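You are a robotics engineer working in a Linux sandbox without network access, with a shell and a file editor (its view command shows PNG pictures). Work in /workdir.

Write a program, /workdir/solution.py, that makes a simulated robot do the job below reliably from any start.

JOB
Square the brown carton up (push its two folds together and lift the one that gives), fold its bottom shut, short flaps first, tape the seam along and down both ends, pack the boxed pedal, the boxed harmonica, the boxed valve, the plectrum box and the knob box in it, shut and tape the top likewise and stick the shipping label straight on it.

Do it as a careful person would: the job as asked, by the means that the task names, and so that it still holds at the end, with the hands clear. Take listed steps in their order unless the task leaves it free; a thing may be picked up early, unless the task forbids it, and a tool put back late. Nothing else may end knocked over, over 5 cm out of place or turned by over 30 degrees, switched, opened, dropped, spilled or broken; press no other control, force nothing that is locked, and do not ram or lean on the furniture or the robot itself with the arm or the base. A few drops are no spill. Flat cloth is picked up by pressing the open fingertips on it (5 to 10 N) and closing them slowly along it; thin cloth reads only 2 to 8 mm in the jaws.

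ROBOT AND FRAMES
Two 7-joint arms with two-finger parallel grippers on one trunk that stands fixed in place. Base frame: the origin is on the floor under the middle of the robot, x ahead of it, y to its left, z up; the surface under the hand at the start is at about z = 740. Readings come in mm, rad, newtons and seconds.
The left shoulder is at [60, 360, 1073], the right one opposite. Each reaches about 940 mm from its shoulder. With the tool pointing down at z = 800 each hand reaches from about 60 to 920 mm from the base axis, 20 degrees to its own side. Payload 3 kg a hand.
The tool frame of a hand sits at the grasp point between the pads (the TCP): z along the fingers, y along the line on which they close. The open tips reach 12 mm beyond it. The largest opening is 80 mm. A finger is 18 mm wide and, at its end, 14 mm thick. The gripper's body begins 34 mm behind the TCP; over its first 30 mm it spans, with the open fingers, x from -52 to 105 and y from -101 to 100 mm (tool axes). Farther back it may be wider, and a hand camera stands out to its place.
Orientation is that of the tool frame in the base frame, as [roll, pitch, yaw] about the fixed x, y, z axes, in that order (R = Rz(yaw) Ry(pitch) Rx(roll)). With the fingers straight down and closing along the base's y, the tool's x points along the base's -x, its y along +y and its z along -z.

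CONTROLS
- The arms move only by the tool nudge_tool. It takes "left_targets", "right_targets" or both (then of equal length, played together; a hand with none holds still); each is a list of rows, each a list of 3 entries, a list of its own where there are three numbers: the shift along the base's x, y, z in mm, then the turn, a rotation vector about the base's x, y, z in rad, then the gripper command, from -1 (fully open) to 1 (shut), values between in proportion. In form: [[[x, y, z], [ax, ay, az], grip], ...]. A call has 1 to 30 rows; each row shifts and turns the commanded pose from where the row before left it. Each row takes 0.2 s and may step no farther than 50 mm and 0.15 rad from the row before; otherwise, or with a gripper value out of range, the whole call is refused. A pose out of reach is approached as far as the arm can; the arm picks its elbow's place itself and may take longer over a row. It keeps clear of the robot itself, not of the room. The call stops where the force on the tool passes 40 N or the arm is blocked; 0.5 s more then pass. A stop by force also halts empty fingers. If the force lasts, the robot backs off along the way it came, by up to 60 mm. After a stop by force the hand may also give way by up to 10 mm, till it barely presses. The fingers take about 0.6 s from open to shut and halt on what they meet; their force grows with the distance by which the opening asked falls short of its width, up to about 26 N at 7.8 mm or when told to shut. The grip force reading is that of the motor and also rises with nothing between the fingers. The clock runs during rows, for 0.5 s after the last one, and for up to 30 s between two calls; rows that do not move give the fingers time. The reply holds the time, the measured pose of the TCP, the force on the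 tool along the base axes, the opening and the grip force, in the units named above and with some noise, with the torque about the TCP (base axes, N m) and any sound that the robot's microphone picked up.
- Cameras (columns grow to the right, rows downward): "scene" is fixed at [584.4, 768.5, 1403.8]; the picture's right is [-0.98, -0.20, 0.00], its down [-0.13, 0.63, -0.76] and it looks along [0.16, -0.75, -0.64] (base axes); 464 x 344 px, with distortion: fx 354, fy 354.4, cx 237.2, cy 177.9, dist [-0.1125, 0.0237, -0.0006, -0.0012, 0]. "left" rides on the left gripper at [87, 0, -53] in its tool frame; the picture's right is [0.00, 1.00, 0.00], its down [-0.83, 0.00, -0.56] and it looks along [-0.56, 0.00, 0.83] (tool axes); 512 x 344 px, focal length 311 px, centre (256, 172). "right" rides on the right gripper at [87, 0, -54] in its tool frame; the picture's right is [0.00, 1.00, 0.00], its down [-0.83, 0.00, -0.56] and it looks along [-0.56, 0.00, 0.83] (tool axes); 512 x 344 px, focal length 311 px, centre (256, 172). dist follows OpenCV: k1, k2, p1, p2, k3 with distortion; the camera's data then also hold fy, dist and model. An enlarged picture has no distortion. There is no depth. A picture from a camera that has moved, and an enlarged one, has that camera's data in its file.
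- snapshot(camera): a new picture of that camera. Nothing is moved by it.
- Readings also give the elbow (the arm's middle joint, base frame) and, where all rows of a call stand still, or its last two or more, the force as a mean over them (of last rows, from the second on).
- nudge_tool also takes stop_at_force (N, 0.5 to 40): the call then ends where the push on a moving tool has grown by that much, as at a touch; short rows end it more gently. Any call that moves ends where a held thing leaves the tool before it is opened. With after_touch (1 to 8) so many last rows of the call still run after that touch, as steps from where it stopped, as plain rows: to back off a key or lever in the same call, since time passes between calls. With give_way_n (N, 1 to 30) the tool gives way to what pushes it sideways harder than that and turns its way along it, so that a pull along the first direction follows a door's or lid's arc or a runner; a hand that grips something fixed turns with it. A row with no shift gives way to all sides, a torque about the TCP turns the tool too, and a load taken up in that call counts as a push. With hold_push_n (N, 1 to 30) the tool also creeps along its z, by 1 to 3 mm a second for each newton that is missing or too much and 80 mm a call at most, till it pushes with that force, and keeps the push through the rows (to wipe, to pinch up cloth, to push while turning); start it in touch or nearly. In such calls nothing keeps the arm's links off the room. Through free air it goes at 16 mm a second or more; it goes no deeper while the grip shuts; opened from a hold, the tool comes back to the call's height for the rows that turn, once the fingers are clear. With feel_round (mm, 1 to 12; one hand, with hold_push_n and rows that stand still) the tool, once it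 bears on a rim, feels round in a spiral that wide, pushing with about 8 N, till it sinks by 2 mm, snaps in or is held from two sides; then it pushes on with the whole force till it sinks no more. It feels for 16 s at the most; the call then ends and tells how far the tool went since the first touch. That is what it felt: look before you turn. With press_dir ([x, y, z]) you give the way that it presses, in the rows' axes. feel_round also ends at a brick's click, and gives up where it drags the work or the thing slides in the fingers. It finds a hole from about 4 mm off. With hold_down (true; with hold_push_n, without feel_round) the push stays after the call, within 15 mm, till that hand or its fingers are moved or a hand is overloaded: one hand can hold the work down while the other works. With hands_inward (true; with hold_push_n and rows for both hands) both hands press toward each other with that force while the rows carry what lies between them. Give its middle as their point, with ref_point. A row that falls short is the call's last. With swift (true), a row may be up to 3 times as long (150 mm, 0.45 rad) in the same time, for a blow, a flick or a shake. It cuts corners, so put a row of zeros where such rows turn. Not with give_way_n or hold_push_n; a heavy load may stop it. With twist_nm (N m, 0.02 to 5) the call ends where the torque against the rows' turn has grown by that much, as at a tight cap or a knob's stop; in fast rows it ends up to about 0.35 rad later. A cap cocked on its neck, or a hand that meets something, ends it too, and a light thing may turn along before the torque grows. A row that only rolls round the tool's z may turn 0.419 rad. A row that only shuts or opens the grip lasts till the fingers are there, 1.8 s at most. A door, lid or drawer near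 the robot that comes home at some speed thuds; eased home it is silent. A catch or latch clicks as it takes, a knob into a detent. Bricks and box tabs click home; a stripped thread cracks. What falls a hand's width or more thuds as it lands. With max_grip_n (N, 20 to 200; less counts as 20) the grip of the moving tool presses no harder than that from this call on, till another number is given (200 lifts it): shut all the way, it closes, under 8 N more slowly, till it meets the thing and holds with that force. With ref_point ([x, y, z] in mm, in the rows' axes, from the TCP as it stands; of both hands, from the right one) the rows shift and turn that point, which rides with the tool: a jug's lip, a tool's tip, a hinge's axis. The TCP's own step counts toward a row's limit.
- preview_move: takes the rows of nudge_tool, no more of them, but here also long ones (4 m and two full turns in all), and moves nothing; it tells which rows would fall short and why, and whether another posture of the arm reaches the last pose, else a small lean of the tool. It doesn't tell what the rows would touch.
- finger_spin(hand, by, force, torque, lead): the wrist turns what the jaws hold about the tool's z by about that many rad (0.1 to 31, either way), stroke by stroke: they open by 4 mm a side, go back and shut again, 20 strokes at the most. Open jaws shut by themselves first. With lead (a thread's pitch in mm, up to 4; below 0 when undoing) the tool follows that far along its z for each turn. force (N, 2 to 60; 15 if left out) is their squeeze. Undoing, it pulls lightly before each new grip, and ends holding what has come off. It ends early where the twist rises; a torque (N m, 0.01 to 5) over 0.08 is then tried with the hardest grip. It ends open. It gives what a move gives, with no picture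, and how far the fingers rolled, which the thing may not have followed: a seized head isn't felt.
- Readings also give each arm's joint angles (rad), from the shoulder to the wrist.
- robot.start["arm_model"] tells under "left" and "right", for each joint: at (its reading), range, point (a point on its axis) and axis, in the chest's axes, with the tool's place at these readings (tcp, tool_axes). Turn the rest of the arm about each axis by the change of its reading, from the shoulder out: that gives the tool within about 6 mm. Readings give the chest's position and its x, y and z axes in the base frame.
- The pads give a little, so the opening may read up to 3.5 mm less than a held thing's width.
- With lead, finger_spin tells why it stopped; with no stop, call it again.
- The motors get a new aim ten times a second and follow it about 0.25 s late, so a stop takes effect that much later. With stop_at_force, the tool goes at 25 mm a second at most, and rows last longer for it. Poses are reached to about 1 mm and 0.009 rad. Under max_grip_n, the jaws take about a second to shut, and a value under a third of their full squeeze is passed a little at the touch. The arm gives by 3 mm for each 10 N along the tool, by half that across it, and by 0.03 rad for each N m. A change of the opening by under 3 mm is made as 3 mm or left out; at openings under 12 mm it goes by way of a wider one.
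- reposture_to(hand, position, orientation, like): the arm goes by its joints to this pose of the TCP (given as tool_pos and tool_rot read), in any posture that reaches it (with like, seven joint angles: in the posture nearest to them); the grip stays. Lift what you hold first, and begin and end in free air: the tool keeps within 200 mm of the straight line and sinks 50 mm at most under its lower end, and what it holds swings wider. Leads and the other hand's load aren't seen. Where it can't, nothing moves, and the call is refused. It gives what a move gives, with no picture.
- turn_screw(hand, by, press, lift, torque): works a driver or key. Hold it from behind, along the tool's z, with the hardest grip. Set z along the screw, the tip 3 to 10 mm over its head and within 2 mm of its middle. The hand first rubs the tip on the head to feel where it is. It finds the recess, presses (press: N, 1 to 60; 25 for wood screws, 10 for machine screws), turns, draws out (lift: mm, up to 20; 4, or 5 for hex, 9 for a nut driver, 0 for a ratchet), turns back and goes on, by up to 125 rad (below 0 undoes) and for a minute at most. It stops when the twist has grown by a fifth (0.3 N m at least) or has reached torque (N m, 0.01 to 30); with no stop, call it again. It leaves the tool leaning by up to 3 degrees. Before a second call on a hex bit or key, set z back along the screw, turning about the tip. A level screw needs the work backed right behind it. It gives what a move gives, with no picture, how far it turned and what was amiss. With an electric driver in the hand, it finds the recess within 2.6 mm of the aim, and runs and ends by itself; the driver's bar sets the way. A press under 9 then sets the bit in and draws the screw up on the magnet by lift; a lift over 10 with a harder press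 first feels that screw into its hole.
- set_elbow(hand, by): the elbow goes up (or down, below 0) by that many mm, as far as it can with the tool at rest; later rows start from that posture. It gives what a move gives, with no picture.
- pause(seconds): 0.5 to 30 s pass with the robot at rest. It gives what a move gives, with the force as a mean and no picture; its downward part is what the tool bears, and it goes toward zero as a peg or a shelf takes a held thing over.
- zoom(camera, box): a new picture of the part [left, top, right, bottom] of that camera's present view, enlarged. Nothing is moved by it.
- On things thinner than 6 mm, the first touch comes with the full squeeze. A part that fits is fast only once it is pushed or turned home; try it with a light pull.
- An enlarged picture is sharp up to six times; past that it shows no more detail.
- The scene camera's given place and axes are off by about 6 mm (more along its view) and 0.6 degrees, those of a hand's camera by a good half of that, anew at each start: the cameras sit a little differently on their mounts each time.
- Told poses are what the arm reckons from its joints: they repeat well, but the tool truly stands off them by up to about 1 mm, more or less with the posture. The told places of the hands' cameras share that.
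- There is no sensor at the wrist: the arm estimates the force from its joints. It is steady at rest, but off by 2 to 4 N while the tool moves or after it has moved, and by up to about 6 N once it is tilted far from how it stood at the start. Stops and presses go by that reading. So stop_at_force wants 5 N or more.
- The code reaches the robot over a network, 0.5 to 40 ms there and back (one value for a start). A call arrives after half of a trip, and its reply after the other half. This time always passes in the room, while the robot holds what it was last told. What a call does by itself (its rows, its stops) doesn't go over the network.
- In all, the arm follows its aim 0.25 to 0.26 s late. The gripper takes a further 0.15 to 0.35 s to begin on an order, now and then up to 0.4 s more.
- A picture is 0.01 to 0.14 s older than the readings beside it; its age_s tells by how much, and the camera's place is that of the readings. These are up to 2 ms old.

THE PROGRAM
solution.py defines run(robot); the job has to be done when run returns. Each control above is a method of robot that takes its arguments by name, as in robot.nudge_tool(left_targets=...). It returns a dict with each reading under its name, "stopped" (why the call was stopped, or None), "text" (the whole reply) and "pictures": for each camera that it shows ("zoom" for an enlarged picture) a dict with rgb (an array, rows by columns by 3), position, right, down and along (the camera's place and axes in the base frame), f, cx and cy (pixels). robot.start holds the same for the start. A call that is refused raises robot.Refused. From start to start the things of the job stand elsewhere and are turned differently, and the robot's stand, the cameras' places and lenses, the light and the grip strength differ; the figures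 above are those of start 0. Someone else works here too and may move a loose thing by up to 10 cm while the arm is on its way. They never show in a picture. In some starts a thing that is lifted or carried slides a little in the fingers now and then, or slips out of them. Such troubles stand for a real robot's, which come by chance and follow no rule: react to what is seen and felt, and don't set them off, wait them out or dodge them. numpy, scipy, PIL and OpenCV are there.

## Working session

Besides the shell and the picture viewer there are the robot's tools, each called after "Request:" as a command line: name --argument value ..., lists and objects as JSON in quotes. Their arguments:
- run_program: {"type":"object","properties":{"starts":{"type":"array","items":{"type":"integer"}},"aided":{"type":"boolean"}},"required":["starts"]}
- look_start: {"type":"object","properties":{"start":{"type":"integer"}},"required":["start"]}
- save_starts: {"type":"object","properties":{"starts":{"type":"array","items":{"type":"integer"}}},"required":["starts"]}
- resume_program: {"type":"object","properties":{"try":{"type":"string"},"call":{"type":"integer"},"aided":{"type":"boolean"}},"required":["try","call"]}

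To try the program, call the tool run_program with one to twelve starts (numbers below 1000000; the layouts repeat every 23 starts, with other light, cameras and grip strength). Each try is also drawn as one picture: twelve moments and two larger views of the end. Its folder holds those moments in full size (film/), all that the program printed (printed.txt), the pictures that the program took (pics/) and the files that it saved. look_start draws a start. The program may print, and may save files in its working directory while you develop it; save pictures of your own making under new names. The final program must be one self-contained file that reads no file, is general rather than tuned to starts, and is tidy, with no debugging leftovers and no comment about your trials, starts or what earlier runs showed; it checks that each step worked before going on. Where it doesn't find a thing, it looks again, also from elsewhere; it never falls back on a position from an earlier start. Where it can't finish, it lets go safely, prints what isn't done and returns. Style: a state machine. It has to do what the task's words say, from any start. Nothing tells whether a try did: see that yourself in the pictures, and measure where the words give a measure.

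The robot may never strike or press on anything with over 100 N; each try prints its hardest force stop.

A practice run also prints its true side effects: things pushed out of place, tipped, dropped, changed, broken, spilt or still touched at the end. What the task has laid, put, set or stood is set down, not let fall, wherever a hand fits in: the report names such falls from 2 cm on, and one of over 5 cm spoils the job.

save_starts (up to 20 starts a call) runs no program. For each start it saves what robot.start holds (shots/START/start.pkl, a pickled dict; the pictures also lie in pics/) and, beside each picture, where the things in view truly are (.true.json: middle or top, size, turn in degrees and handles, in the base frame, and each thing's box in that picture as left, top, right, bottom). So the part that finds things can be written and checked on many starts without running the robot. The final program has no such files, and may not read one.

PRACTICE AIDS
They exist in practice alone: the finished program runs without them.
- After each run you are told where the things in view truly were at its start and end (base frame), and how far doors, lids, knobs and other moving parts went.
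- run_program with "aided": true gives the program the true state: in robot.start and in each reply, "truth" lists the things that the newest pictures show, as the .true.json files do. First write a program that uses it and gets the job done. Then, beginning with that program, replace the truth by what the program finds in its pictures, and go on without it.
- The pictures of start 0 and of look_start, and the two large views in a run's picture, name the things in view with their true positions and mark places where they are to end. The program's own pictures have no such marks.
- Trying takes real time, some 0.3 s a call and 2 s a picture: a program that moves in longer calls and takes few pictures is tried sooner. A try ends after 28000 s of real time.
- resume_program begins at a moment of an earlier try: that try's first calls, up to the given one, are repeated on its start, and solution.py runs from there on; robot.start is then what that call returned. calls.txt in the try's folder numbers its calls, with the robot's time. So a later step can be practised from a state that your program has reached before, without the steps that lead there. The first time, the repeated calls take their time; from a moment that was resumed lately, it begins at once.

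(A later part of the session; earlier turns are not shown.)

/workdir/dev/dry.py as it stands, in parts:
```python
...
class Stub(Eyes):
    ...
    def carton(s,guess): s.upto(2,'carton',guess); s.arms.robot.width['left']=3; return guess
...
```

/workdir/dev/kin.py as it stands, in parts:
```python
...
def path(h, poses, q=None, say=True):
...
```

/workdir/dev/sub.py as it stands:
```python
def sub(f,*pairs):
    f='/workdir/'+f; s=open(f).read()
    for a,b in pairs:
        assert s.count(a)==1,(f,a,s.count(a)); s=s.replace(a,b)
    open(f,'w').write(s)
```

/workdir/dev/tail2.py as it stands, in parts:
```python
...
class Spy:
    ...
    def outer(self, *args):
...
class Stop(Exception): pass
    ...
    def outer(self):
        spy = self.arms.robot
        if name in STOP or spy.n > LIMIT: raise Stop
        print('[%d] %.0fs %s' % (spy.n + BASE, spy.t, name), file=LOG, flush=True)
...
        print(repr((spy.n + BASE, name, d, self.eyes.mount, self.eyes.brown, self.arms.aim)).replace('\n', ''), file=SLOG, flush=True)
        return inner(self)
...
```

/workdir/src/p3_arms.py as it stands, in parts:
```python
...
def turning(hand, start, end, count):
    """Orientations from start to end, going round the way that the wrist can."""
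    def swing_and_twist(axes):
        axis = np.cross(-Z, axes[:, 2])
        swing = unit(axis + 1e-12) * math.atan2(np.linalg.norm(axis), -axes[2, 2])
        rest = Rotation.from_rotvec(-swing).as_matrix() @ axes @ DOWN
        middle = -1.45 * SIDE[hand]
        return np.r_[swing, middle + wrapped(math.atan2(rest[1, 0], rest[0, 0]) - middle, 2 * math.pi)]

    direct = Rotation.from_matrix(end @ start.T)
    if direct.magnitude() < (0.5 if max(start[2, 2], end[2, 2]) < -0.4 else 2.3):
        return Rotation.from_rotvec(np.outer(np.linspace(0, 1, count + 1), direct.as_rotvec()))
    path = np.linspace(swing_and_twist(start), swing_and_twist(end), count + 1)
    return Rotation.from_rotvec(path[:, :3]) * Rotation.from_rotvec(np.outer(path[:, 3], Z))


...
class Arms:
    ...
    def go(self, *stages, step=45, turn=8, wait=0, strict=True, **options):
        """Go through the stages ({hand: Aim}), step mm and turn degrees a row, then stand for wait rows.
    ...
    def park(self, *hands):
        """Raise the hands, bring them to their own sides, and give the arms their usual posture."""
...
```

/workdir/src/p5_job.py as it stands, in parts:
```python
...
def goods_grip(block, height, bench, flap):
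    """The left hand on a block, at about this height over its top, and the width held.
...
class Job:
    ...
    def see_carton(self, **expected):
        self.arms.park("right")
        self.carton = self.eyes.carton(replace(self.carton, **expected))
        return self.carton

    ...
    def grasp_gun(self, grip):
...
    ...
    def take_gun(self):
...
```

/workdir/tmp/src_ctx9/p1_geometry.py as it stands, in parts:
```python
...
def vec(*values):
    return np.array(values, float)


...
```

```bash
cd /workdir && sed -n 401,800p src/p5_job.py
```

```text
        if max(carton.flaps[:2]) < -32:
            return self.pick

        def axes_at(hand, outward, angle):
            lean = np.interp(angle, (-40, 4), (0, 0.14)) * (hand == "left")
            return frame(-Z - lean * outward - 0.36 * SIDE[hand] * carton.left, x=outward)

        self.arms.park("left")
        self.spread(carton.near, carton.flaps[:2], -68, axes_at)
        self.carton = replace(carton, flaps=(-40, -40) + carton.flaps[2:])
        return self.spread_short

    def folding(self, axis, angle, radius, leans, apart=0):
        """Both hands on the outside of two opposite flaps; spread flaps are taken by their free edges.

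        The wrists lean away from the flaps by leans, and each toward its own side by apart.
        """
        def aim(hand, side):
            outward = side * axis
            axes = rot(self.carton.near, side * apart) @ pointing(-outward, leans[hand], outward)
            if angle < 0:
                return touching(hand, self.carton.on_flap(outward, angle, 75, 2) - 20 * Z, outward, axes)
            return touching(hand, self.carton.on_flap(outward, angle, radius, 2),
                            outward * cosd(angle) + Z * sind(angle), axes)
        return both(aim)

    def fold_short(self):
        """Bend the short flaps well past level, so that they spring back to lie under the long ones."""
        arms, carton = self.arms, self.carton

        def hands(angle):
            return self.folding(carton.near, angle, np.interp(angle, (40, 100, 146), (55, 31, 29)),
                                {"left": np.interp(angle, (-14, 0, 60), (0, 8, 25)),
                                 "right": np.interp(angle, (-14, 0, 60), (0, 5, 14))},
                                np.interp(angle, (90, 146), (14, 2)))

        first = min(carton.flaps[:2]) - 6
        outside = shifted(hands(first), lambda side: 8 * side * carton.near)
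        arms.park("left")
        over = carton.rim + 100 - outside["left"].at[2]
        arms.go(shifted(outside, lambda side: over * Z + 120 * side * carton.left), raised(outside, over))
        arms.go(outside, step=20)
        arms.go(*map(hands, np.linspace(first, 146, math.ceil((146 - first) / 10) + 1)), step=6)
        for _ in range(3):
            arms.go({hand: arms.aim[hand].moved(aim.at - arms.pose(hand).at) for hand, aim in hands(146).items()},
                    step=3, wait=5)
        arms.pause(18)
        arms.go(raised(hands(130), 30), raised(hands(70), 55), step=15)
        arms.go(shifted(hands(70), lambda side: 100 * Z + 150 * side * carton.left))
        if min(self.see_carton(flaps=(88, 88) + carton.flaps[2:]).flaps[:2]) < 83:
            return self.fold_short
        return self.fold_long

    def fold_long(self):
        arms, carton = self.arms, self.carton

        def hands(angle):
            share = np.clip(angle / 60, 0, 1)
            stage = self.folding(carton.left, angle, np.interp(angle, (20, 88), (55, 40)), dict.fromkeys(SIDE, 17 * share))
            return shifted(stage, lambda side: 22 * side * share * carton.near)

        first = min(carton.flaps[2:]) - 8
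        outside = shifted(hands(first), lambda side: 10 * side * carton.left)
        arms.park("left")
        arms.go(raised(outside, 90))
        arms.go(outside, step=20)
        for angles in (np.linspace(first, max(first, 35), 9), np.linspace(max(first, 35), 88, 8)):
            arms.go(*map(hands, angles), step=7)
            if max(math.dist(arms.pose(hand).at, arms.aim[hand].at) for hand in SIDE) > 11:
                arms.go(raised(hands(angles[0]), 30), step=15)
                raise Setback("the long flaps catch on the short ones")
        arms.pause(12)
        arms.go(shifted(hands(88), lambda side: 100 * Z + 25 * side * carton.left), step=15)
        if min(self.see_carton(flaps=AJAR).flaps[2:]) < 34:
            return self.fold_long
        self.done(f"fold the {self.end}")
        return self.take_gun

    # ------------------------------------------------------------------------ tape

    def holds_gun(self):
        return self.arms.aim["right"].opening == 0 and 17 < self.arms.pose("right").opening < 30

    def feeder_gap(self, aim):
        """How far the body of the right hand keeps off the feeder and the label that stands out from it."""
        body = aim.at + vec(*itertools.product(range(-20, 21, 10), range(-101, -60, 10), (-34, -50))) @ aim.axes.T
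        body = (body - vec(*self.label[:2], TABLE)) @ rot(Z, self.label[2])
        return min((np.abs(body - middle) - half).max(1).min()
                   for middle, half in (((26, 0, 0), (60, 59, 75)), ((0, 0, 0), (57, 38, 75))))

    def grasp_gun(self, grip):
        """Put the fingers round the handle, slide them up against the roll, and shut them."""
        arms, ahead = self.arms, rot(Z, self.gun[2]) @ X
        behind = grip.moved(-9 * ahead)
        arms.move("right", behind.backed(110), replace(behind.backed(60), opening=80), step=30)
        if not self.eyes.gun_lies_at(self.gun):
            raise Setback("the tape gun has been moved")
        if "put the tape gun back" not in self.to_do:
            self.to_do.append("put the tape gun back")
        arms.move("right", behind.backed(50), wait=3)
        if not arms.move("right", behind, step=5, stop_at_force=8):
            arms.grip("right", 28)
            arms.move("right", Aim(grip.at + 4 * ahead), step=2)
            if 19 < arms.grip("right", 0) < 27:
                return
        arms.grip("right", 50)
        raise Setback("the gun's handle is not between the fingers")

    def release_gun(self, grip):
        arms = self.arms
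        arms.move("right", replace(grip, opening=0).moved(25 * Z), step=25)
        arms.move("right", replace(grip, opening=0).moved(-8 * Z), step=3, stop_at_force=8)
        arms.grip("right", 50)
        arms.move("right", grip.backed(40), grip.backed(40).moved(80 * Z), step=15)

    def tidy_gun(self):
        """See that the gun lies at its place, and far enough from the feeder to be taken there."""
        self.arms.park("left")
        self.gun = self.eyes.gun(self.gun)
        goal, wanted = self.gun_place, "tape the top" in self.to_do
        astray = math.dist(self.gun[:2], goal[:2]) > 7 or abs(wrapped(self.gun[2] - goal[2], 360)) > 8
        if not astray and (self.feeder_gap(gun_grip(self.gun)) > 0 or not wanted):
            self.done("put the tape gun back")
            return self.next_step()
        roll = next((roll for roll in range(0, 25, 4) if self.feeder_gap(gun_grip(self.gun, roll=roll)) > 3), 24)
        self.grasp_gun(gun_grip(self.gun, roll=roll))
        lift = 12 if math.dist(self.gun[:2], goal[:2]) < 60 else 260
        self.arms.move("right", *(replace(gun_grip(pose, roll=roll), opening=0).moved(lift * Z) for pose in (self.gun, goal)),
                       step=15, turn=4)
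        self.gun = goal
        self.release_gun(gun_grip(goal, roll=roll))
        return self.tidy_gun

    def gun_at(self, near, up, slope, left=0):
        """The right hand such that the roller is at this point from the carton's top, the gun rising at slope."""
        axes = rot(Z, self.carton.yaw) @ rot(Y, slope - 90) @ frame(Y, x=Z) @ rot(Y, -GUN_SLANT)
        return Aim(self.carton.point(near, left, up + 1.5) - axes @ self.roller, axes, 0)

    def gun_swing(self, grip):
        """Aims from over the gun's place to where it hangs beside the carton, with the roller kept low."""
        ends = grip.moved(60 * Z), self.gun_at(-110, 805 - self.carton.rim, 80, -180)
        rollers = np.linspace(*(aim.at + aim.axes @ self.roller for aim in ends), 6)
        turns = turning("right", ends[0].axes, ends[1].axes, 5).as_matrix()
        return [Aim(roller - axes @ self.roller, axes, 0) for roller, axes in zip(rollers, turns)]

    def take_gun(self):
        self.arms.park("left")
        self.gun = self.eyes.gun(self.gun)
        grip = gun_grip(self.gun)
        if self.feeder_gap(grip) <= 0 or abs(self.gun[2]) > 35:
            return self.tidy_gun
        self.carton = self.eyes.carton(self.carton)
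        self.grasp_gun(grip)
        self.roller = ROLLER
        return self.tape

    def feel(self, aim_at, values, normal, force):
        """Step the roller through the values until it pushes with this force, or pries the jaws; returns that value."""
        arms = self.arms
        arms.move("right", aim_at(values[0]), step=4, wait=3)
        rest, opening = arms.force("right"), arms.pose("right").opening
        for value in values[1:]:
            arms.move("right", aim_at(value), wait=2)
            if (arms.force("right") - rest) @ normal >= force or arms.pose("right").opening > opening + 0.3:
                return value
        raise Setback("the roller does not meet the carton")

    def tape(self):
        """Hold the long flaps shut with the left hand; roll the tape up the far end, along the seam and down the near end."""
        arms, carton, gun = self.arms, self.carton, self.gun_at
        arms.move("left", Aim(carton.point(60, 0, 125), pointing(-carton.near, 12, carton.near), 60),
                  Aim(carton.point(60, 0, 72)))
        arms.move("left", Aim(carton.point(60, 0, 17)), Aim(carton.point(60, 0, 9)), step=4)
        arms.hold_down("left", 24)
        if arms.pose("left").at[2] > carton.rim + 18.5:
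            raise Setback("the long flaps do not come down level")

        arms.move("right", *self.gun_swing(gun_grip(self.gun)), gun(-145, -74, 80, -130), gun(-145, -74, 80), step=25)
        far = self.feel(lambda near: gun(near, -74, 80), [-135, *np.arange(-126, -100, 2)], -carton.near, 7)
        arms.move("right", gun(far + 2, -74, 80), gun(far + 5, -4, 80), step=6)
        arms.move("right", gun(far - 8, 6, 82), gun(-118, 22, 90), gun(-103, 26, 90), step=4)
        top = self.feel(lambda up: gun(-103, up, 90), [22, *np.arange(19, 0, -1.5)], Z, 7)
        self.roller = self.roller - (top - 8.8) * vec(cosd(GUN_SLANT), 0, -sind(GUN_SLANT))
        arms.move("right", gun(-50, 8.5, 85), step=5)

        arms.lift_off("left")
        arms.move("left", Aim(carton.point(60, 130, 80)), Aim(carton.point(-20, 130, 70), pointing(-carton.left, 38, carton.left), 0),
                  Aim(carton.point(-20, 64, 35)), Aim(carton.point(-20, 62, 19)), step=30)
        arms.hold_down("left", 22, press_dir=[0, 0, -1])
        arms.move("right", gun(30, 7.5, 55), gun(90, 3.5, 27), gun(106, 3.5, 25), step=6)
        corner = [gun(113.5 + 19 * sind(angle), 15 * cosd(angle), 25) for angle in (0, 30, 60, 90)]
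        arms.move("right", gun(108, 13, 25), *corner, gun(134, -8, 13), step=4)
        near = self.feel(lambda near: gun(near, -8, 13), [131, *np.arange(128, 108, -1)], carton.near, 6.5)
        arms.move("right", gun(near - 1, -8, 13), gun(near - 2, -74, 13), step=5)

        arms.heard = ""
        arms.move("right", gun(near + 6, -74, 15), gun(near + 10, -74, 40), gun(near + 25, -74, 48), gun(205, -72, 48), step=5, turn=3)
        for pull in range(220, 290, 15):
            arms.move("right", gun(pull, -72, 48), step=5)
            if "snap" in arms.heard:
                break
        arms.lift_off("left")
        arms.park("left")
        arms.move("right", gun(190, 45, 55))
        self.carton = replace(carton, flaps=SHUT)
        return self.return_gun

    def return_gun(self):
        arms = self.arms
        grip = gun_grip(self.gun)
        grip = grip.moved(grip.axes @ (ROLLER - self.roller))
        now = arms.aim["right"]
        if now.axes[2, 2] > -0.7:
            roller = now.at + now.axes @ self.roller - self.carton.point(0, 0, 0)
            if roller @ self.carton.left > -125:
                up = max(roller[2], 45 if self.carton.shut else 85)
                arms.move("right", now.moved((up - roller[2]) * Z), self.gun_at(-40, up, 80, -180))
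            arms.move("right", *self.gun_swing(grip)[::-1], step=25)
        self.release_gun(grip)
        arms.park("right")
        return self.check_tape

    def check_tape(self):
        seam, *tails = self.eyes.tape_cover(self.see_carton(flaps=SHUT))
        if seam < 0.5:
            self.carton = replace(self.carton, flaps=AJAR)
        elif seam > 0.9 and min(tails) > 0.65:
            self.done(f"tape the {self.end}")
        return self.tidy_gun

    # ------------------------------------------------------------------------ packing

    def holds(self, block):
        """Whether a block lies within the carton's walls."""
        offset = block.centre - self.carton.point(0, 0, 0)
        return abs(offset @ self.carton.near) < 105 and abs(offset @ self.carton.left) < 70 and offset[2] < 0

    def pick(self):
        """Find the next item; take it, unless it is in the carton already."""
        arms = self.arms
        item = next((item for item in GOODS if item not in self.packed), None)
        if not item:
            return self.spread_long
        carton = self.see_carton()
        block = self.eyes.goods(item, self.places + [vec(*self.board[:2], 770), carton.point(0, 0, -50)])
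        if self.holds(block):
            return self.count_in(item, block)
        block = block.resting_on((BOARD_LEVEL, TABLE))
        grip, width = goods_grip(block, 2 if item is VALVE else -3, vec(self.edge + 222, self.left_end + 10, BENCH_LEVEL),
                                 carton.blocks()[2].corners().max(0))
        self.places = [block.centre]
        arms.move("left", replace(grip, opening=80).backed(120), replace(grip, opening=80).backed(45), step=30)
        if not self.eyes.lies_at(item, block):
            raise Setback(f"the {item.name} has been moved")
        arms.move("left", grip.backed(25), wait=4)
        arms.move("left", grip, step=5, stop_at_force=8)
        if math.dist(arms.pose("left").at, grip.at) > 5 or not -5 < arms.grip("left", 0) - width < 10:
            arms.grip("left", grip.opening)
            raise Setback(f"the {item.name} is not between the fingers")
        self.held = item, block, grip, width
        return self.stow

    def count_in(self, item, block):
        self.packed[item] = block.resting_on([FLOOR_LEVEL, *(under.top() for under in self.packed.values())])
        self.places = []
        self.done(f"pack the {item.name}")
        return self.pick

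    def planned_place(self, item):
        """Where (near, left) an item belongs in the stack."""
        middle = (self.packed[PEDAL].centre - self.carton.point(0, 0, 0)) @ self.carton.near if self.packed else -3
        return np.clip(middle, -9, 6) + PACKING[item][0], PACKING[item][1]

    def resting_place(self, item, size):
        """Where (near, left) a block can lie safely on those before it, the height of its bed, and that under the fingers."""
        carton = self.carton

        def heights(near, left, half_near, half_left):
            grid = vec(*itertools.product(np.linspace(-half_near, half_near, 13), np.linspace(-half_left, half_left, 13)))
            spots = carton.point(near, left, 0) + grid @ vec(carton.near, carton.left)
            levels = [np.where(block.hides(spots * vec(1, 1, 0), spots + 100 * Z), block.top(), 0)
                      for block in self.packed.values()]
            return grid.astype(np.float32), np.max(levels + [np.full(len(grid), FLOOR_LEVEL)], axis=0)

        def cost(place):
            grid, levels = heights(*place, size[0] / 2 + 4, size[1] / 2)
            margin = cv2.pointPolygonTest(cv2.convexHull(grid[levels > levels.max() - 6]), (0, 0), True)
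            top = levels.max() + size[2]
            swept = abs(place[0]) + size[0] / 2 - np.interp(top, (783, 809, 833), (55, 38, 31))
            return math.dist(place, wanted) + 3 * max(0, 7 - margin) + 4 * max(0, top - PACKING[item][2]) + 5 * max(0, swept)

        wanted = self.planned_place(item)
        place = min(itertools.product(range(-24, 25), range(wanted[1] - 4, wanted[1] + 5, 4)), key=cost)
        return place, heights(*place, size[0] / 2, size[1] / 2)[1].max(), heights(*place, size[0] / 2 + 20, 12)[1].max()

    def stow(self):
        """Lower the held item onto its place, with the hand's body kept in the middle of the carton."""
        arms, carton = self.arms, self.carton
        item, block, grip, width = self.held
        size = width, block.size[0] + block.size[1] - width, block.size[2]
        (near, left), bed, beside = self.resting_place(item, size)
        hang = grip.at[2] - block.corners()[:, 2].min()

        def inside(near, z):
            roll = np.interp(near, (-18, -6, 8, 16), (-12, 0, 0, 7))
            return Aim(carton.point(near, left, z - carton.rim), rot(carton.left, roll) @ pointing(carton.left, 18, carton.left))

        self.places = [carton.point(0, 0, -50), block.centre]
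        arms.shift("left", 30 * Z, step=10)
        arms.move("left", Aim(vec(min(grip.at[0], 750), grip.at[1], 955)), leaned("left", inside(0, 955)), inside(near, 875),
                  step=25)
        arms.move("left", inside(near, max(bed + hang, beside + 16, 777) + 14), step=10)
        arms.touch_down("left", inside(near, 775))
        if item is VALVE and beside > bed + 10:     # slide it onto the pedal, with the harmonica before it
            near = np.clip(self.planned_place(item)[0], near - 12, near)
            arms.move("left", inside(near, arms.aim["left"].at[2] + 3), step=2)
            arms.touch_down("left", inside(near, 775))
        if arms.pose("left").opening < 15:
            raise Dropped(f"the {item.name} has left the fingers")
        set_down = abs(arms.pose("left").at[2] - hang - bed) < 7
        arms.grip("left", arms.pose("left").opening + 10)
        self.held = None
        arms.move("left", inside(near, 875), step=10)
        arms.move("left", leaned("left", inside(0, 955)))
        block = Block(carton.point(near, left, (bed if set_down else FLOOR_LEVEL) + size[2] / 2 - carton.rim),
                      rot(Z, carton.yaw), size)
        with contextlib.suppress(Setback):      # others may hide it
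            block = self.eyes.goods(item, [block.centre])
        return self.count_in(item, block) if self.holds(block) else self.pick

    def put_back(self):
        arms, (_, block, grip, _) = self.arms, self.held
        holding = replace(grip, opening=0)
        arms.move("left", Aim(vec(*arms.aim["left"].at[:2], 960)), Aim(vec(min(grip.at[0], 750), grip.at[1], 960)),
                  holding.moved(25 * Z), step=25)
        arms.move("left", holding.moved(-5 * Z), step=3, stop_at_force=6)
        arms.grip("left", grip.opening)
        self.held, self.places = None, [block.centre]
        arms.move("left", grip.backed(120))
        return self.spread_long

    # ------------------------------------------------------------------------ label

    def take_label(self):
        arms = self.arms
        self.see_carton()
        arms.park("left")
        self.label = self.eyes.label(self.label, 300)
        forward = rot(Z, self.label[2]) @ X
        grip = label_grip(vec(*self.label[:2], LABEL_LEVEL + 14) - 33 * forward, forward, 45)
        arms.move("right", replace(grip, opening=66).moved(90 * Z - 50 * forward), grip.moved(-50 * forward))
        arms.move("right", grip, step=10)
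        arms.grip("right", 0)
        arms.move("right", grip.moved(20 * Z - 5 * forward), grip.moved(60 * Z - 10 * forward), grip.moved(130 * Z - 20 * forward), step=6)
        return self.stick_label

    def stick_label(self):
        """Lay the label down from its far end on, press it, and draw the fingers off its near end."""
        arms, carton = self.arms, self.carton

        def laying(near, up, pitch):
            return label_grip(carton.point(near + 4.5, LABEL_ASIDE, up + 1.75), -carton.near, pitch)

        arms.reposture("right", laying(45, 1010 - carton.rim, 50).moved(-150 * carton.left), vec(0, 0.3, 0.5, 2, -1.4, 0.7, 0.2))
        arms.move("right", laying(45, 135, 45), step=25)
        arms.move("right", laying(5, 92, 35), step=10, wait=3)
        arms.move("right", laying(5, 68, 35), laying(14, 56, 40), laying(24, 38, 47), laying(27, 16, 59), step=4, wait=4)
        arms.move("right", replace(laying(27, 19, 59), opening=14), wait=4)
        arms.move("right", laying(55, 38, 55), step=4)
        arms.move("right", laying(100, 90, 55), step=8)
        arms.park()
        return self.press_label

    def press_label(self):
        arms, carton = self.arms, self.carton
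        self.label = self.eyes.stuck_label(carton)
        turn = rot(Z, self.label[2])
        spots = [Aim(placed(vec(along, across, carton.rim + 14), self.label), turn @ pointing(-Y, 8, Y), 0)
                 for along in (44, 0, -44) for across in (20, -20)]
        arms.move("left", spots[0].moved(80 * Z))
        arms.move("left", *(spot.moved(lift * Z) for spot in spots for lift in (12, -3, -3, 12)), step=5)
        self.label = self.eyes.stuck_label(carton)
        if abs(wrapped(self.label[2] - carton.yaw, 180)) < 6:
            self.done("stick the label on")
            return self.next_step()
        return None


def run(robot):
    Job(robot).run()
```

```bash
cd /workdir && cat dev/dry.py && cat dev/b.py && cat dev/tail2.py
```

```text
"""dry run of src/ on layouts: python3 dev/dry.py 0 3 12"""
import os, sys, pickle, glob, builtins
sys.path.insert(0,'/workdir/dev'); import kin
for f in sorted(glob.glob('/workdir/src/p*.py')): exec(compile(open(f).read(),f,'exec'))
L=pickle.load(open('/workdir/dev/layouts.pkl','rb'))
class Fake:
    class Refused(Exception): pass
    def __init__(s, st, T, edge):
        s.start=st; s.q={h:np.array(st[h+'_joint angles']) for h in SIDE}; s.n=s.t=s.pics=0; s.T=T; s.edge=edge; s.state=''; s.worst={}
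        s.cmd={h:kin.fk(h,s.q[h])[:2] for h in SIDE}; s.open={h:80 for h in SIDE}; s.width={h:0 for h in SIDE}; s.gone=set()
    def rep(s, stopped=None):
        s.n+=1; r=dict(time_s=s.t,stopped=stopped,text='heard: snap'); d=abs(s.cmd['left'][0][1]-s.cmd['right'][0][1])/2
        for h in SIDE:
            p,R=s.cmd[h]; f=max(0,(135 if s.state=='stand' else 100)-d)*SIDE[h]*(s.state in('stand','turn_upright'))
            r.update({h+'_tool_pos':p.tolist(),h+'_tool_rot':Rotation.from_matrix(R).as_euler('xyz').tolist(),h+'_force':[0,f,0],h+'_opening':max(s.open[h],s.width[h]) if s.open[h]<1 else s.open[h],h+'_joint angles':s.q[h].round(2).tolist()})
        return r
    def flag(s,k,bad,msg):
        fr=sys._getframe(2)
        while fr and (not fr.f_code.co_filename.endswith(('p5_job.py','p4_things.py')) or fr.f_code.co_name in('look','snap')): fr=fr.f_back
        k=(s.state,k)
        if bad>0 and bad>s.worst.get(k,(0,))[0]: s.worst[k]=(bad,'%s:%d %s'%(fr.f_code.co_name,fr.f_lineno,msg))
    def boxes(s):
        B=[('table',vec(s.edge+400,0,700),0,(800,3000,80)),*[('poster',vec(s.edge+475+.57*k,215+s.sy,750+k),0,(100,430,20)) for k in range(0,260,20)],('Lbench',vec(s.edge+225+300,450+s.sy+300,678),0,(600,600,400)),('Rbench',vec(s.edge+350-400,-566+s.sy-300,671),0,(800,600,400))]
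        for n,t in s.T.items():
            if n in s.gone: continue
            if 'box' in n or n in('goods board','label feeder'): B.append((n,vec(*t['centre']),t['yaw'],t['size']))
        if 'gun' not in s.gone:
            g=s.gun; B+=[('roll',placed(vec(0,0,767),g),g[2]+a,(108,40,54)) for a in(0,45,90,135)]+[('handle',placed(vec(-120,-27,769),g),g[2],(135,22,32)),('nose',placed(vec(70,-45,767),g),g[2],(100,55,54))]
        return B
    def nudge_tool(s,left_targets=None,right_targets=None,**kw):
        B=s.boxes()
        for i in range(len(left_targets or right_targets)):
            for h,rows in(('left',left_targets),('right',right_targets)):
                if not rows: continue
                d,rv,g=rows[i]; assert np.linalg.norm(d)<=50 and np.linalg.norm(rv)<=.15,(s.state,d,rv)
                p,R=s.cmd[h]; s.cmd[h]=(p+d,Rotation.from_rotvec(rv).as_matrix()@R); s.open[h]=40*(1-g)
                s.q[h],e,a=kin.ik(h,*s.cmd[h],s.q[h]); pt=kin.fk(h,s.q[h])[3]; sw=np.linalg.norm(pt[4]-pt[0])
                lo,hi=np.array(kin._M[h]['range']).T; m=np.minimum(s.q[h]-lo,hi-s.q[h])
                s.flag(h,max(e-1,a-1,(sw-705)/5,(.05-m.min())*20),'%s %s err %.0f/%.0f SW %.0f j%d %.2f'%(h[0],s.cmd[h][0].round(),e,a,sw,m.argmin()+1,m.min()))
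            c={h:kin.cloud(h,s.q[h],s.open[h]) for h in SIDE}
            if math.dist(s.cmd['left'][0],s.cmd['right'][0])<450:
                g=kin.gap(c['left'],c['right']); w=kin.which(c['left'],c['right']) if g<42 else ''; s.flag('gap',(9 if set(w.split('/'))<={'body','finger'} else 42)-g,'hands %.0f %s'%(g,w))
            if 'gun' in s.gone:
                c['gun']=kin.gun_cloud(*s.cmd['right']); g=kin.gap(c['left'],c['gun']); s.flag('gungap',15-g,'left-gun %.0f'%g)
            for h,(P,r) in c.items():
                if (P[:,2]-r).min()>900 and P[:,0].max()<s.edge+370: continue
                if h!='gun': k=np.r_[np.arange(len(kin._BODY)),np.arange(len(P)-21,len(P))]; P,r=P[k],r[k]
                for n,cen,yaw,size in B:
                    if h=='gun' and n=='table': continue
                    d=np.abs((P-cen)@rot(Z,yaw))-vec(*size)/2; d=(np.linalg.norm(np.maximum(d,0),axis=1)+np.minimum(d.max(1),0)-r); s.flag(h+n,(20 if 'bench' in n else 3)-d.min(),'%s-%s %.0f'%(h,n,d.min()))
        s.t+=.5+.2*len(left_targets or right_targets)
        if s.state in os.environ.get('Q','').split(): print(s.state,*['%s %s %s'%(h[0],s.cmd[h][0].round(),s.q[h].round(1)) for h,rows in(('left',left_targets),('right',right_targets)) if rows])
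        if s.state==os.environ.get('END'): sys.exit()
        return s.rep('as was asked' if 'stop_at_force' in kw and s.state in('align','overbend') else None)
    def reposture_to(s,hand,position,orientation,like=None):
        s.cmd[hand]=(np.array(position),Rotation.from_euler('xyz',orientation).as_matrix()); s.q[hand],e,a=kin.ik(hand,*s.cmd[hand],like,it=100); s.rp=getattr(s,'rp',0)+1; return s.rep()
    def pause(s,seconds): s.t+=seconds; return s.rep()
class Done(Exception): pass
class Stub(Eyes):
    def snap(s,hand): s.arms.robot.pics+=1
    def look(s,*a):
        Eyes.look(s,*a); s.left-=1
        if s.left==0: raise Done
    def upto(s,n,name,*a):
        s.left=n
        try: getattr(Eyes,name)(s,*a)
        except Done: pass
        s.left=-1
    def flat(s,guess):
        s.upto(1,'flat',guess); r=s.arms.robot; c=r.T['brown carton']
        return (guess if getattr(r,'aligned',0) else vec(*placed(vec(0,-75,0),(*c['centre'][:2],c['yaw']+90))[:2],c['yaw']+90))
    def calibrate(s,hand,flat): s.upto(3,'calibrate',hand,flat); return flat
    def board(s,flat): s.upto(1,'board',flat); g=s.arms.robot.T['goods board']; return vec(*g['centre'][:2],wrapped(g['yaw']+90,180)),vec(s.arms.robot.edge,440+s.arms.robot.sy,0)
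    def gun(s,guess): s.upto(1,'gun',guess); return s.arms.robot.gun
    def label(s,guess,d): s.upto(1,'label',guess,d); g=s.arms.robot.T['shipping label']; return vec(*g['centre'][:2],g['yaw']+90)
    def gun_lies_at(s,pose): s.arms.robot.width['right']=21.8; return True
    def lies_at(s,item,block): s.arms.robot.width['left']=goods_grip(block,vec(s.arms.robot.edge+225,450+s.arms.robot.sy,880),1 if item is VALVE else -3)[1]; return True
    def carton(s,guess): s.upto(2,'carton',guess); s.arms.robot.width['left']=3; return guess
    def stuck_label(s,c): s.upto(1,'stuck_label',c); return vec(*c.point(0,36,0)[:2],c.yaw)
    def tape_cover(s,c): s.upto(2,'tape_cover',c); return 1,1,1
    def goods(s,item,places):
        r=s.arms.robot; g=r.T[item.name]; b=r.put[item.name] if item.name in r.gone else Block(vec(*g['centre']),rot(Z,g['yaw']),item.size)
        s.upto(1,'goods',item,places); Eyes.look(s,'left',b.centre,230 if b.centre[2]<775 else 260,18,90,-90); return b
class J(Job):
    def feel(s,aim_at,values,normal,force):
        v={4.5:-115,7:8.8,5.5:120}[force]; s.arms.move('right',aim_at(values[0]),aim_at(v)); s.arms.robot.n+=6; return v
    def grasp_gun(s,grip): Job.grasp_gun(s,grip); s.arms.robot.gone.add('gun')
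    def release_gun(s,grip): Job.release_gun(s,grip); r=s.arms.robot; r.gone.discard('gun'); r.gun=s.gun
    def stow(s):
        item,block,grip,w=s.held; r=s.arms.robot; r.gone.add(item.name); (n,l),bed,_=s.resting_place(item,(w,block.size[0]+block.size[1]-w,block.size[2]))
        r.put[item.name]=Block(s.carton.point(n,l,bed+item.size[2]/2-s.carton.rim),rot(Z,s.carton.yaw+90*(w==item.size[1])),item.size); r.log.append('%d,%d'%(n,l)); return Job.stow(s)
for a in sys.argv[1:]:
    i=int(a); T=dict(L[i]); st=pickle.load(open(f'/workdir/shots/{i}/start.pkl','rb')); lab=T['shipping label']
    T.setdefault('red tape gun',dict(centre=[700,lab['centre'][1]+165],yaw=0)); v=T['boxed valve']; p=T['boxed pedal']; d=unit(vec(*v['centre'][:2])-p['centre'][:2])
    T.setdefault('goods board',dict(centre=[*(vec(*p['centre'][:2])+110*d),744],yaw=v['yaw'],size=[170,310,9]))
    T['label feeder']=dict(centre=placed(vec(26,0,777.5),(*lab['centre'][:2],lab['yaw']+90)),yaw=lab['yaw'],size=[120,118,75])
    edge=560 if max(T['brown carton']['centre'][0],T['red tape gun']['centre'][0])>738 else 510
    r=Fake(st,T,edge); g=T['red tape gun']; r.gun=vec(*placed(vec(35,11,0),(*g['centre'][:2],g['yaw']))[:2],g['yaw']); r.put={}; r.log=[]; r.sy=[0,-1,-1,0,2,0,-1,-1,0,2,0,1,-2,-1,0,0,-2,-1,0,1,-1,-2,0][i]*50
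    j=J(r); j.eyes=Stub(j.arms); state=j.survey; k=0
    while state and k<70:
        r.state=state.__name__; k+=1; r.log+=[r.state] if r.state in('align',) else []; g0=r.gun; state=state()
        if r.state=='align': r.aligned=1
        if r.gun is not g0 and r.state=='tidy_gun': r.log.append('shift%s'%(r.gun-g0).round())
    print('==',i,'edge',edge,'calls',r.n,'pics',r.pics,'t %.0f'%r.t,'rep',getattr(r,'rp',0),'flat',j.flat.round(),*r.log,j.to_do or '')
    for (s_,k_),(b,m) in r.worst.items(): print('   ',s_,m)
"""b.py final | [cheat] [stop=a,b] [resume=runs/x:call] [goto=state] [limit=n]"""
import sys, glob, py_compile
A=dict((a.split('=')+[1])[:2] for a in sys.argv[1:]); parts=[open(f).read().rstrip('\n')+'\n' for f in sorted(glob.glob('/workdir/src/p*.py'))]
s='\n\n'.join(parts); off=s[:s.index(parts[-1])].count('\n')
if 'final' not in A:
    res,base=None,0
    if 'resume' in A:
        r,base=A['resume'].split(':'); base=int(base); res=[l for l in open(f'/workdir/{r}/states.txt') if l.startswith('(%d,'%base)][-1].strip(); import re; res=re.sub(r", 'recover': <[^}]*>",'',res).replace('float32','np.float32').replace('np.np.','np.')
    s+='\nONCE=%r'%('once' in A)
    s+='\nCHEAT=%r; STOP=%r; RESUME=%r; BASE=%d; GOTO=%r; LIMIT=%d; OFFSET=%d\n'%('cheat' in A,A.get('stop','').split(','),res,base,A.get('goto'),int(A.get('limit',1200)),off)+open('/workdir/dev/tail2.py').read()
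if 'exp' in A: s+=open(A['exp']).read()
open('/workdir/solution.py','w').write(s); py_compile.compile('/workdir/solution.py',doraise=True)


# ---- development only
import sys, time
np.set_printoptions(precision=4, suppress=True, linewidth=100000)
array = np.array
class Spy:
    def __init__(s, robot):
        s.r = robot; s.start = robot.start; s.Refused = robot.Refused; s.n = 0; s.truth = {}; s.known = {}; s.pics = []; s.t = 0; s.trace = open('trace.txt', 'w')
    def __getattr__(s, name):
        def call(**kw):
            rep = getattr(s.r, name)(**kw); s.n += 1; s.t = rep.get('time_s', s.t)
            if name == 'snapshot':
                s.pics.append((s.n, kw['camera']))
                for t in rep.get('truth') or []: s.truth[t['name']] = s.known[t['name']] = t
            fr = sys._getframe(1)
            while fr and not isinstance(fr.f_locals.get('self'), Job): fr = fr.f_back
            hands = [h for h in SIDE if h + '_targets' in kw] or list(SIDE)
            extra = [l for l in rep['text'].split('\n') if l.split(':')[0] not in rep and l.strip()]
            if 'left_tool_pos' in rep and name != 'snapshot':
                print(s.n + BASE, '%.0fs' % s.t, fr and '%s:%d' % (fr.f_code.co_name, fr.f_lineno - OFFSET), name[:3], *['%s%s F%s o%.1f g%.0f q%s' % (h[0], np.round(rep[h + '_tool_pos']).astype(int), np.round(rep[h + '_force']).astype(int), rep[h + '_opening'], rep[h + '_finger_force'], np.round(rep[h + '_joint angles'], 2)) for h in hands], (rep['stopped'] or '')[:100], *[l[:200] for l in extra], file=s.trace, flush=True)
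            return rep
        return call
def fmt(v): return ','.join('%.0f' % x if abs(x) >= 10 else '%.1f' % x for x in np.ravel(v))
def true_of(spy, name, args, got):
    T = spy.truth; c = T.get('brown carton')
    if name in ('flat', 'calibrate') and c: return vec(*placed(vec(0, -75, 0), (*c['centre'][:2], c['yaw'] + 90))[:2], c['yaw'] + 90)
    if name == 'gun' and 'red tape gun' in T: g = T['red tape gun']; return vec(*placed(vec(35, 11, 0), (*g['centre'][:2], g['yaw']))[:2], g['yaw'])
    if name in ('label', 'stuck_label') and 'shipping label' in T: g = T['shipping label']; return vec(*g['centre'][:2], wrapped(g['yaw'] + 90, 180))
    if name == 'board' and 'goods board' in T: g = T['goods board']; return vec(*g['centre'][:2], wrapped(g['yaw'] + 90, 180))
    if name == 'goods' and args[0].name in T: g = T[args[0].name]; return Block(vec(*g['centre']), rot(Z, g['yaw']) @ rot(X, g['tilt'] if g['tilt'] < 30 else 0), args[0].size)
    if name == 'carton' and c:
        k = args[0]; p = vec(*c['centre'])
        if k.stance == 'lying':
            w = [T[n]['now'] for n in ('brown carton left wall',) if n in T] + [180 - T[n]['now'] for n in ('brown carton back wall',) if n in T]
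            k = replace(k, yaw=wrapped(c['yaw'] + 90, 180), skew=90 - w[0] if w else k.skew); p = p - 76.75 * sind(k.skew) * k.left
            return replace(k, x=p[0], y=p[1])
        k = replace(k, yaw=k.yaw + wrapped(c['yaw'] - k.yaw, 180)); p = p + k.left * 76.7 * np.sign((k.point(0, 0, 0) - p) @ k.left); k = replace(k, x=p[0], y=p[1]); fl = list(k.flaps)
        for n, t in T.items():
            if 'flap' in n and abs(t['pivot'][2] - k.rim) < 20:
                d = vec(*t['pivot']) - k.point(0, 0, 0); a = vec(*t['axis'])
                fl[(0 if d @ k.near > 0 else 1) if abs(a @ k.left) > .7 else (2 if d @ k.left > 0 else 3)] = t['now']
        return replace(k, flaps=tuple(fl))
def numbers(v):
    if isinstance(v, tuple) and len(v) == 2: v = v[0]
    if isinstance(v, Carton): return vec(v.x, v.y, v.yaw, *(v.flaps if v.stance != 'lying' else ()), v.skew)
    if isinstance(v, Block): return vec(*v.centre, wrapped(math.degrees(math.atan2(v.axes[1, 0], v.axes[0, 0])), 180), math.degrees(math.acos(min(1, v.axes[2, 2]))))
    return np.ravel(np.array(v, float))
def watch(name):
    inner = getattr(Eyes, name)
    def outer(self, *args):
        spy = self.arms.robot; spy.truth = {}; spy.pics = []; t0 = time.process_time(); before = {k: v.copy() for k, v in self.mount.items()}; got = trouble = None
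        try: got = inner(self, *args)
        except Setback as e: trouble = e
        truth = true_of(spy, name, args, got); bad = got is None; text = 'FAIL' if bad else fmt(numbers(got))
        if truth is not None:
            if got is not None:
                err = numbers(got) - numbers(truth)
                if name == 'goods': err[3] = wrapped(err[3], 180)
                bad = np.abs(err).max() > 6; text += ' err ' + fmt(err) if np.abs(err).max() > 2.5 else ''
            else: text += ' true ' + fmt(numbers(truth))
        if name == 'board' and got: text += ' corner ' + fmt(got[1])
        if name not in ('lies_at', 'gun_lies_at') or not got: print('     see', name, args[0].name if 'goods' in name else '', text, 'BAD' * int(bad), '#%d' % (spy.pics[0][0] + BASE) if spy.pics else '', 'x%d' % len(spy.pics), file=LOG, flush=True)
        if name != 'table_edge': print(repr(dict(name=name, args=args, pics=spy.pics, mount=before, brown=self.brown, truth=truth, cpu=time.process_time() - t0)).replace('\n', ''), file=VLOG, flush=True)
        if CHEAT and truth is not None and name in ('carton', 'goods', 'stuck_label') and bad: return truth
        if CHEAT and name == 'tape_cover': return 1, 1, 1
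        if CHEAT and name.endswith('lies_at'): return True
        if trouble: raise trouble
        return got
    setattr(Eyes, name, outer)
for _n in ('flat', 'calibrate', 'board', 'gun', 'label', 'carton', 'goods', 'tape_cover', 'stuck_label', 'lies_at', 'gun_lies_at'): watch(_n)
STATES = 'survey align square overbend stand turn turn_upright spread_long spread_short fold_short fold_long tidy_gun take_gun tape return_gun check_tape pick stow put_back take_label stick_label press_label'.split()
class Stop(Exception): pass
def log_state(name):
    inner = getattr(Job, name)
    @functools.wraps(inner)
    def outer(self):
        spy = self.arms.robot
        if name in STOP or spy.n > LIMIT: raise Stop
        print('[%d] %.0fs %s' % (spy.n + BASE, spy.t, name), file=LOG, flush=True)
        d = {k: v for k, v in vars(self).items() if k not in ('arms', 'eyes', 'recover', 'survey')}
        print(repr((spy.n + BASE, name, d, self.eyes.mount, self.eyes.brown, self.arms.aim)).replace('\n', ''), file=SLOG, flush=True)
        return inner(self)
    setattr(Job, name, outer)
for _n in STATES:
    if hasattr(Job, _n): log_state(_n)
def run(robot):
    global VLOG, SLOG, LOG
    LOG = open('log.txt', 'w')
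    VLOG, SLOG = open('vision.txt', 'w'), open('states.txt', 'w')
    job = Job(Spy(robot))
    if RESUME:
        _, name, d, job.eyes.mount, job.eyes.brown, job.arms.aim = eval(RESUME); vars(job).update(d); first = [getattr(job, GOTO or name)]; survey = job.survey
        job.survey = lambda: first.pop() if first else survey(); job.survey.__name__ = 'survey'
    inner = job.recover
    def recover(state):
        print('SETBACK [%d] %s: %s' % (job.arms.robot.n + BASE, state.__name__, sys.exc_info()[1]), file=LOG, flush=True)
        if ONCE: raise Stop
        return inner(state)
    job.recover = recover
    try: job.run()
    except Stop: print('stopped for development')
```

```bash
cd /workdir && python3 - <<'E'
exec(open('dev/sub.py').read())
sub('dev/dry.py',
("s.arms.robot.width['left']=goods_grip(block,vec(s.arms.robot.edge+225,450+s.arms.robot.sy,880),1 if item is VALVE else -3)[1]; return True",
 "s.arms.robot.width['left']=sys._getframe(1).f_locals['width']; return True"),
("v={4.5:-115,7:8.8,5.5:120}[force]", "v=8.8 if normal[2]>.9 else -112 if force==7 else 119"),
)
E
(python3 dev/dry.py 0 4 7 10 > tmp/d1.txt 2>&1 &  python3 dev/dry.py 12 16 19 21 > tmp/d2.txt 2>&1; wait); cat tmp/d1.txt tmp/d2.txt
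```

```text
== 0 edge 560 calls 451 pics 101 t 1202 rep 11 flat [715. -30.   0.] align align shift[-12.   4.   0.] -3,10 -17,10 15,10 -2,-12 -2,33 
    overbend overbend:273 l [514.  42. 865.] err 0/0 SW 435 j7 0.00
    overbend overbend:278 left-table 2
    take_gun carton:335 hands -29 wrist/wrist
    tape tape:578 right-label feeder -46
    tape tape:578 r [ 802. -165.  795.] err 728/28 SW 390 j2 0.00
    tape tape:578 right-table -87
    tape tape:578 right-Rbench -20
    tape tape:578 hands -106 forearm/forearm
    return_gun release_gun:511 r [1006. -302.  779.] err 368/105 SW 639 j2 0.00
    return_gun release_gun:511 right-table -46
    return_gun release_gun:511 right-label feeder -37
== 4 edge 510 calls 450 pics 101 t 1202 rep 10 flat [665.  76.   0.] align align shift[ 0. 24.  0.] -3,10 -17,10 15,10 -2,-12 -2,33 
    overbend overbend:278 l [547. 111. 738.] err 4/1 SW 421 j5 0.00
    overbend overbend:278 left-table 1
    tidy_gun grasp_gun:503 right-handle 3
    take_gun carton:336 hands -64 wrist/wrist
    tape tape:578 right-label feeder -92
    tape tape:578 r [ 809. -114.  831.] err 717/31 SW 347 j2 0.00
    tape tape:578 right-table -91
    tape tape:578 right-Rbench 13
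    tape tape:578 hands -106 forearm/forearm
    return_gun return_gun:618 r [ 941. -185.  708.] err 401/128 SW 634 j2 0.00
    return_gun release_gun:511 right-table -82
    return_gun release_gun:511 right-label feeder -71
    return_gun return_gun:618 right-Rbench -7
== 7 edge 510 calls 450 pics 101 t 1204 rep 10 flat [665. -71.   0.] align align shift[0. 8. 0.] -3,10 -17,10 15,10 -2,-12 -2,33 
    overbend overbend:273 l [464.   2. 865.] err 0/0 SW 420 j7 0.00
    overbend overbend:278 left-table 2
    take_gun carton:335 hands 7 wrist/wrist
    tape tape:580 right-label feeder -84
    tape tape:581 r [ 806.  -45. 1044.] err 501/86 SW 719 j2 0.10
    tape tape:578 right-table -90
    tape tape:581 hands -73 wrist/forearm
    tape tape:578 right-goods board 2
    tape tape:580 right-Rbench -1
    return_gun release_gun:511 r [ 928. -334.  780.] err 361/34 SW 719 j2 0.00
    return_gun return_gun:618 right-table -89
    return_gun release_gun:511 right-label feeder -83
    return_gun return_gun:620 right-Rbench -146
    take_label take_label:751 r [ 629. -524.  882.] err 0/0 SW 492 j5 0.00
    take_label take_label:751 right-Rbench 12
== 10 edge 510 calls 438 pics 100 t 1180 rep 10 flat [665. -26.   0.] align align -3,10 -17,10 15,10 -2,-12 -2,33 
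    overbend overbend:273 l [464.  46. 865.] err 0/0 SW 392 j7 0.00
    overbend overbend:278 left-table 2
    tidy_gun tidy_gun:518 l [ 516.  290. 1071.] err 0/0 SW 446 j2 0.00
    take_gun carton:335 hands -15 wrist/wrist
    take_gun grasp_gun:503 right-label feeder 1
    tape tape:578 right-label feeder -44
    tape tape:578 r [ 800. -165.  795.] err 714/27 SW 246 j2 0.00
    tape tape:578 right-table -87
    tape tape:578 hands -103 forearm/forearm
    return_gun return_gun:618 r [ 813. -164.  647.] err 351/111 SW 591 j2 0.00
    return_gun release_gun:511 right-table -85
    return_gun release_gun:511 right-label feeder -49
    return_gun release_gun:511 right-Rbench 15
    pick pick:656 left-Lbench 12
    stow stow:709 left-Lbench 12
== 12 edge 510 calls 449 pics 101 t 1206 rep 9 flat [ 665. -128.    0.] align align shift[-28.   0.   0.] -3,10 -17,10 15,10 -2,-12 -2,33 
    overbend overbend:273 l [475. -93. 820.] err 0/0 SW 469 j7 0.00
    overbend overbend:278 left-table 2
    tidy_gun grasp_gun:503 right-handle 3
    tape tape:578 right-label feeder -52
    tape tape:578 r [ 800. -223.  832.] err 684/18 SW 212 j2 0.00
    tape tape:578 right-table -88
    tape tape:578 hands -111 forearm/forearm
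    return_gun return_gun:618 r [ 813. -223.  647.] err 342/107 SW 585 j2 0.00
    return_gun release_gun:511 right-table -92
    return_gun release_gun:511 right-label feeder -45
    take_gun carton:335 hands 24 wrist/wrist
== 16 edge 510 calls 438 pics 100 t 1175 rep 10 flat [ 655. -117.    0.] align align -3,10 -17,10 15,10 -2,-12 -2,33 
    overbend overbend:273 l [454. -45. 865.] err 0/0 SW 446 j7 0.00
    tape tape:578 right-label feeder -67
    tape tape:578 r [ 812. -225.  833.] err 637/69 SW 576 j2 0.00
    tape tape:578 right-table -88
    tape tape:578 hands -100 forearm/forearm
    return_gun return_gun:618 r [ 834. -226.  657.] err 339/107 SW 606 j2 0.00
    return_gun release_gun:511 right-table -85
    return_gun release_gun:511 right-label feeder -25
    take_gun carton:335 hands 24 wrist/wrist
    take_label take_label:751 r [ 645. -574.  837.] err 0/0 SW 523 j5 0.00
    take_label take_label:751 right-Rbench 12
== 19 edge 560 calls 438 pics 100 t 1181 rep 10 flat [715.  32.   0.] align align -3,10 -17,10 15,10 -2,-12 -2,33 
    overbend overbend:273 l [540.  67. 796.] err 0/0 SW 411 j7 0.00
    overbend overbend:278 left-table 2
    take_gun carton:335 hands -43 wrist/wrist
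    tape tape:578 right-label feeder -71
    tape tape:578 r [ 802. -165.  795.] err 728/28 SW 390 j2 0.00
    tape tape:578 right-table -88
    tape tape:578 right-Rbench 8
    tape tape:578 hands -107 forearm/forearm
    return_gun release_gun:511 r [1018. -256.  779.] err 380/108 SW 642 j2 0.00
    return_gun release_gun:511 right-table -40
    return_gun release_gun:511 right-label feeder -20
    return_gun release_gun:511 right-Rbench 7
    take_label take_label:751 right-Rbench 6
== 21 edge 510 calls 438 pics 100 t 1176 rep 10 flat [ 665. -124.    0.] align align -3,10 -17,10 15,10 -2,-12 -2,33 
    overbend overbend:273 l [464. -51. 865.] err 0/0 SW 458 j7 0.00
    overbend overbend:278 left-table 2
    tape tape:578 right-label feeder -22
    tape tape:578 r [ 808. -224.  802.] err 607/47 SW 212 j2 0.00
    tape tape:578 right-table -89
    tape tape:578 hands -103 wrist/forearm
    return_gun return_gun:618 r [ 829. -225.  654.] err 343/107 SW 598 j2 0.00
    return_gun release_gun:511 right-table -86
    return_gun release_gun:511 right-label feeder -18
    take_gun carton:335 hands 26 wrist/wrist
    take_label take_label:751 r [ 662. -583.  837.] err 0/0 SW 545 j5 0.00
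    take_label take_label:751 right-Rbench 12
```

```bash
cd /workdir && python3 - <<'E'
exec(open('dev/sub.py').read())
sub('src/p3_arms.py',
('''    """Orientations from start to end, going round the way that the wrist can."""''','''    """The turns that lead from one orientation to another in count steps, round the way that the wrist can go."""'''),
('''    return Rotation.from_rotvec(path[:, :3]) * Rotation.from_rotvec(np.outer(path[:, 3], Z))
''','''    turns = Rotation.from_rotvec(path[:, :3]) * Rotation.from_rotvec(np.outer(path[:, 3], Z))
    return turns * turns[0].inv()
'''))
sub('src/p5_job.py',
('''        turns = turning("right", ends[0].axes, ends[1].axes, 5).as_matrix()
''','''        turns = turning("right", ends[0].axes, ends[1].axes, 5).as_matrix() @ ends[0].axes
'''),
('''    def take_gun(self):
        self.arms.park("left")
''','''    def take_gun(self):
        self.see_carton()
        self.arms.park("left")
'''),
('''        self.carton = self.eyes.carton(self.carton)
        self.grasp_gun(grip)''','''        self.grasp_gun(grip)'''))
E
(python3 dev/dry.py 0 4 7 10 > tmp/d1.txt 2>&1 &  python3 dev/dry.py 12 16 19 21 > tmp/d2.txt 2>&1; wait); cat tmp/d1.txt tmp/d2.txt | grep -v overbend
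```

```text
== 0 edge 560 calls 442 pics 101 t 1148 rep 10 flat [715. -30.   0.] align align shift[-12.   4.   0.] -3,10 -17,10 15,10 -2,-12 -2,33 
    tape tape:586 hands 17 wrist/body
    tape tape:594 r [396.  24. 940.] err 0/0 SW 308 j5 0.00
    return_gun return_gun:620 r [ 500. -420. 1080.] err 78/21 SW 458 j5 0.00
== 4 edge 510 calls 440 pics 101 t 1147 rep 10 flat [665.  76.   0.] align align shift[ 0. 24.  0.] -3,10 -17,10 15,10 -2,-12 -2,33 
    tidy_gun grasp_gun:503 right-handle 3
    tape tape:578 left-gun 11
    tape tape:586 hands 17 wrist/body
    tape tape:592 r [365.  78. 983.] err 41/14 SW 325 j2 0.00
    return_gun return_gun:620 r [ 500. -420. 1080.] err 78/21 SW 458 j5 0.00
    return_gun release_gun:512 right-label feeder 3
== 7 edge 510 calls 441 pics 101 t 1148 rep 9 flat [665. -71.   0.] align align shift[0. 8. 0.] -3,10 -17,10 15,10 -2,-12 -2,33 
    tape tape:586 hands 17 wrist/body
    return_gun return_gun:620 r [ 500. -420. 1080.] err 78/21 SW 458 j5 0.00
    take_label take_label:751 r [ 629. -524.  882.] err 0/0 SW 492 j5 0.00
    take_label take_label:751 right-Rbench 12
== 10 edge 510 calls 429 pics 100 t 1125 rep 9 flat [665. -26.   0.] align align -3,10 -17,10 15,10 -2,-12 -2,33 
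    tidy_gun tidy_gun:518 l [ 516.  290. 1071.] err 0/0 SW 446 j2 0.00
    take_gun grasp_gun:503 right-label feeder 1
    tape tape:571 right-label feeder 1
    tape tape:586 hands 17 wrist/body
    tape tape:592 r [366.  26. 986.] err 0/0 SW 287 j5 0.00
    return_gun return_gun:620 r [ 500. -420. 1080.] err 78/21 SW 458 j5 0.00
    pick pick:656 left-Lbench 12
    stow stow:709 left-Lbench 12
== 12 edge 510 calls 440 pics 101 t 1152 rep 8 flat [ 665. -128.    0.] align align shift[-28.   0.   0.] -3,10 -17,10 15,10 -2,-12 -2,33 
    tidy_gun grasp_gun:503 right-handle 3
    tape tape:586 hands 17 wrist/body
    return_gun return_gun:620 r [ 500. -420. 1080.] err 78/21 SW 458 j5 0.00
== 16 edge 510 calls 427 pics 100 t 1122 rep 9 flat [ 655. -117.    0.] align align -3,10 -17,10 15,10 -2,-12 -2,33 
    tape tape:586 hands 17 wrist/body
    return_gun return_gun:620 r [ 500. -420. 1080.] err 78/21 SW 458 j5 0.00
    take_label take_label:751 r [ 645. -574.  837.] err 0/0 SW 523 j5 0.01
    take_label take_label:751 right-Rbench 12
== 19 edge 560 calls 429 pics 100 t 1127 rep 9 flat [715.  32.   0.] align align -3,10 -17,10 15,10 -2,-12 -2,33 
    tape tape:586 hands 17 wrist/body
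    tape tape:594 r [396.  24. 935.] err 0/0 SW 309 j5 0.00
    return_gun return_gun:620 r [ 500. -420. 1080.] err 78/21 SW 458 j5 0.00
    take_label take_label:751 right-Rbench 6
== 21 edge 510 calls 426 pics 100 t 1122 rep 8 flat [ 665. -124.    0.] align align -3,10 -17,10 15,10 -2,-12 -2,33 
    tape tape:586 hands 17 wrist/body
    take_label take_label:751 right-Rbench 12
```

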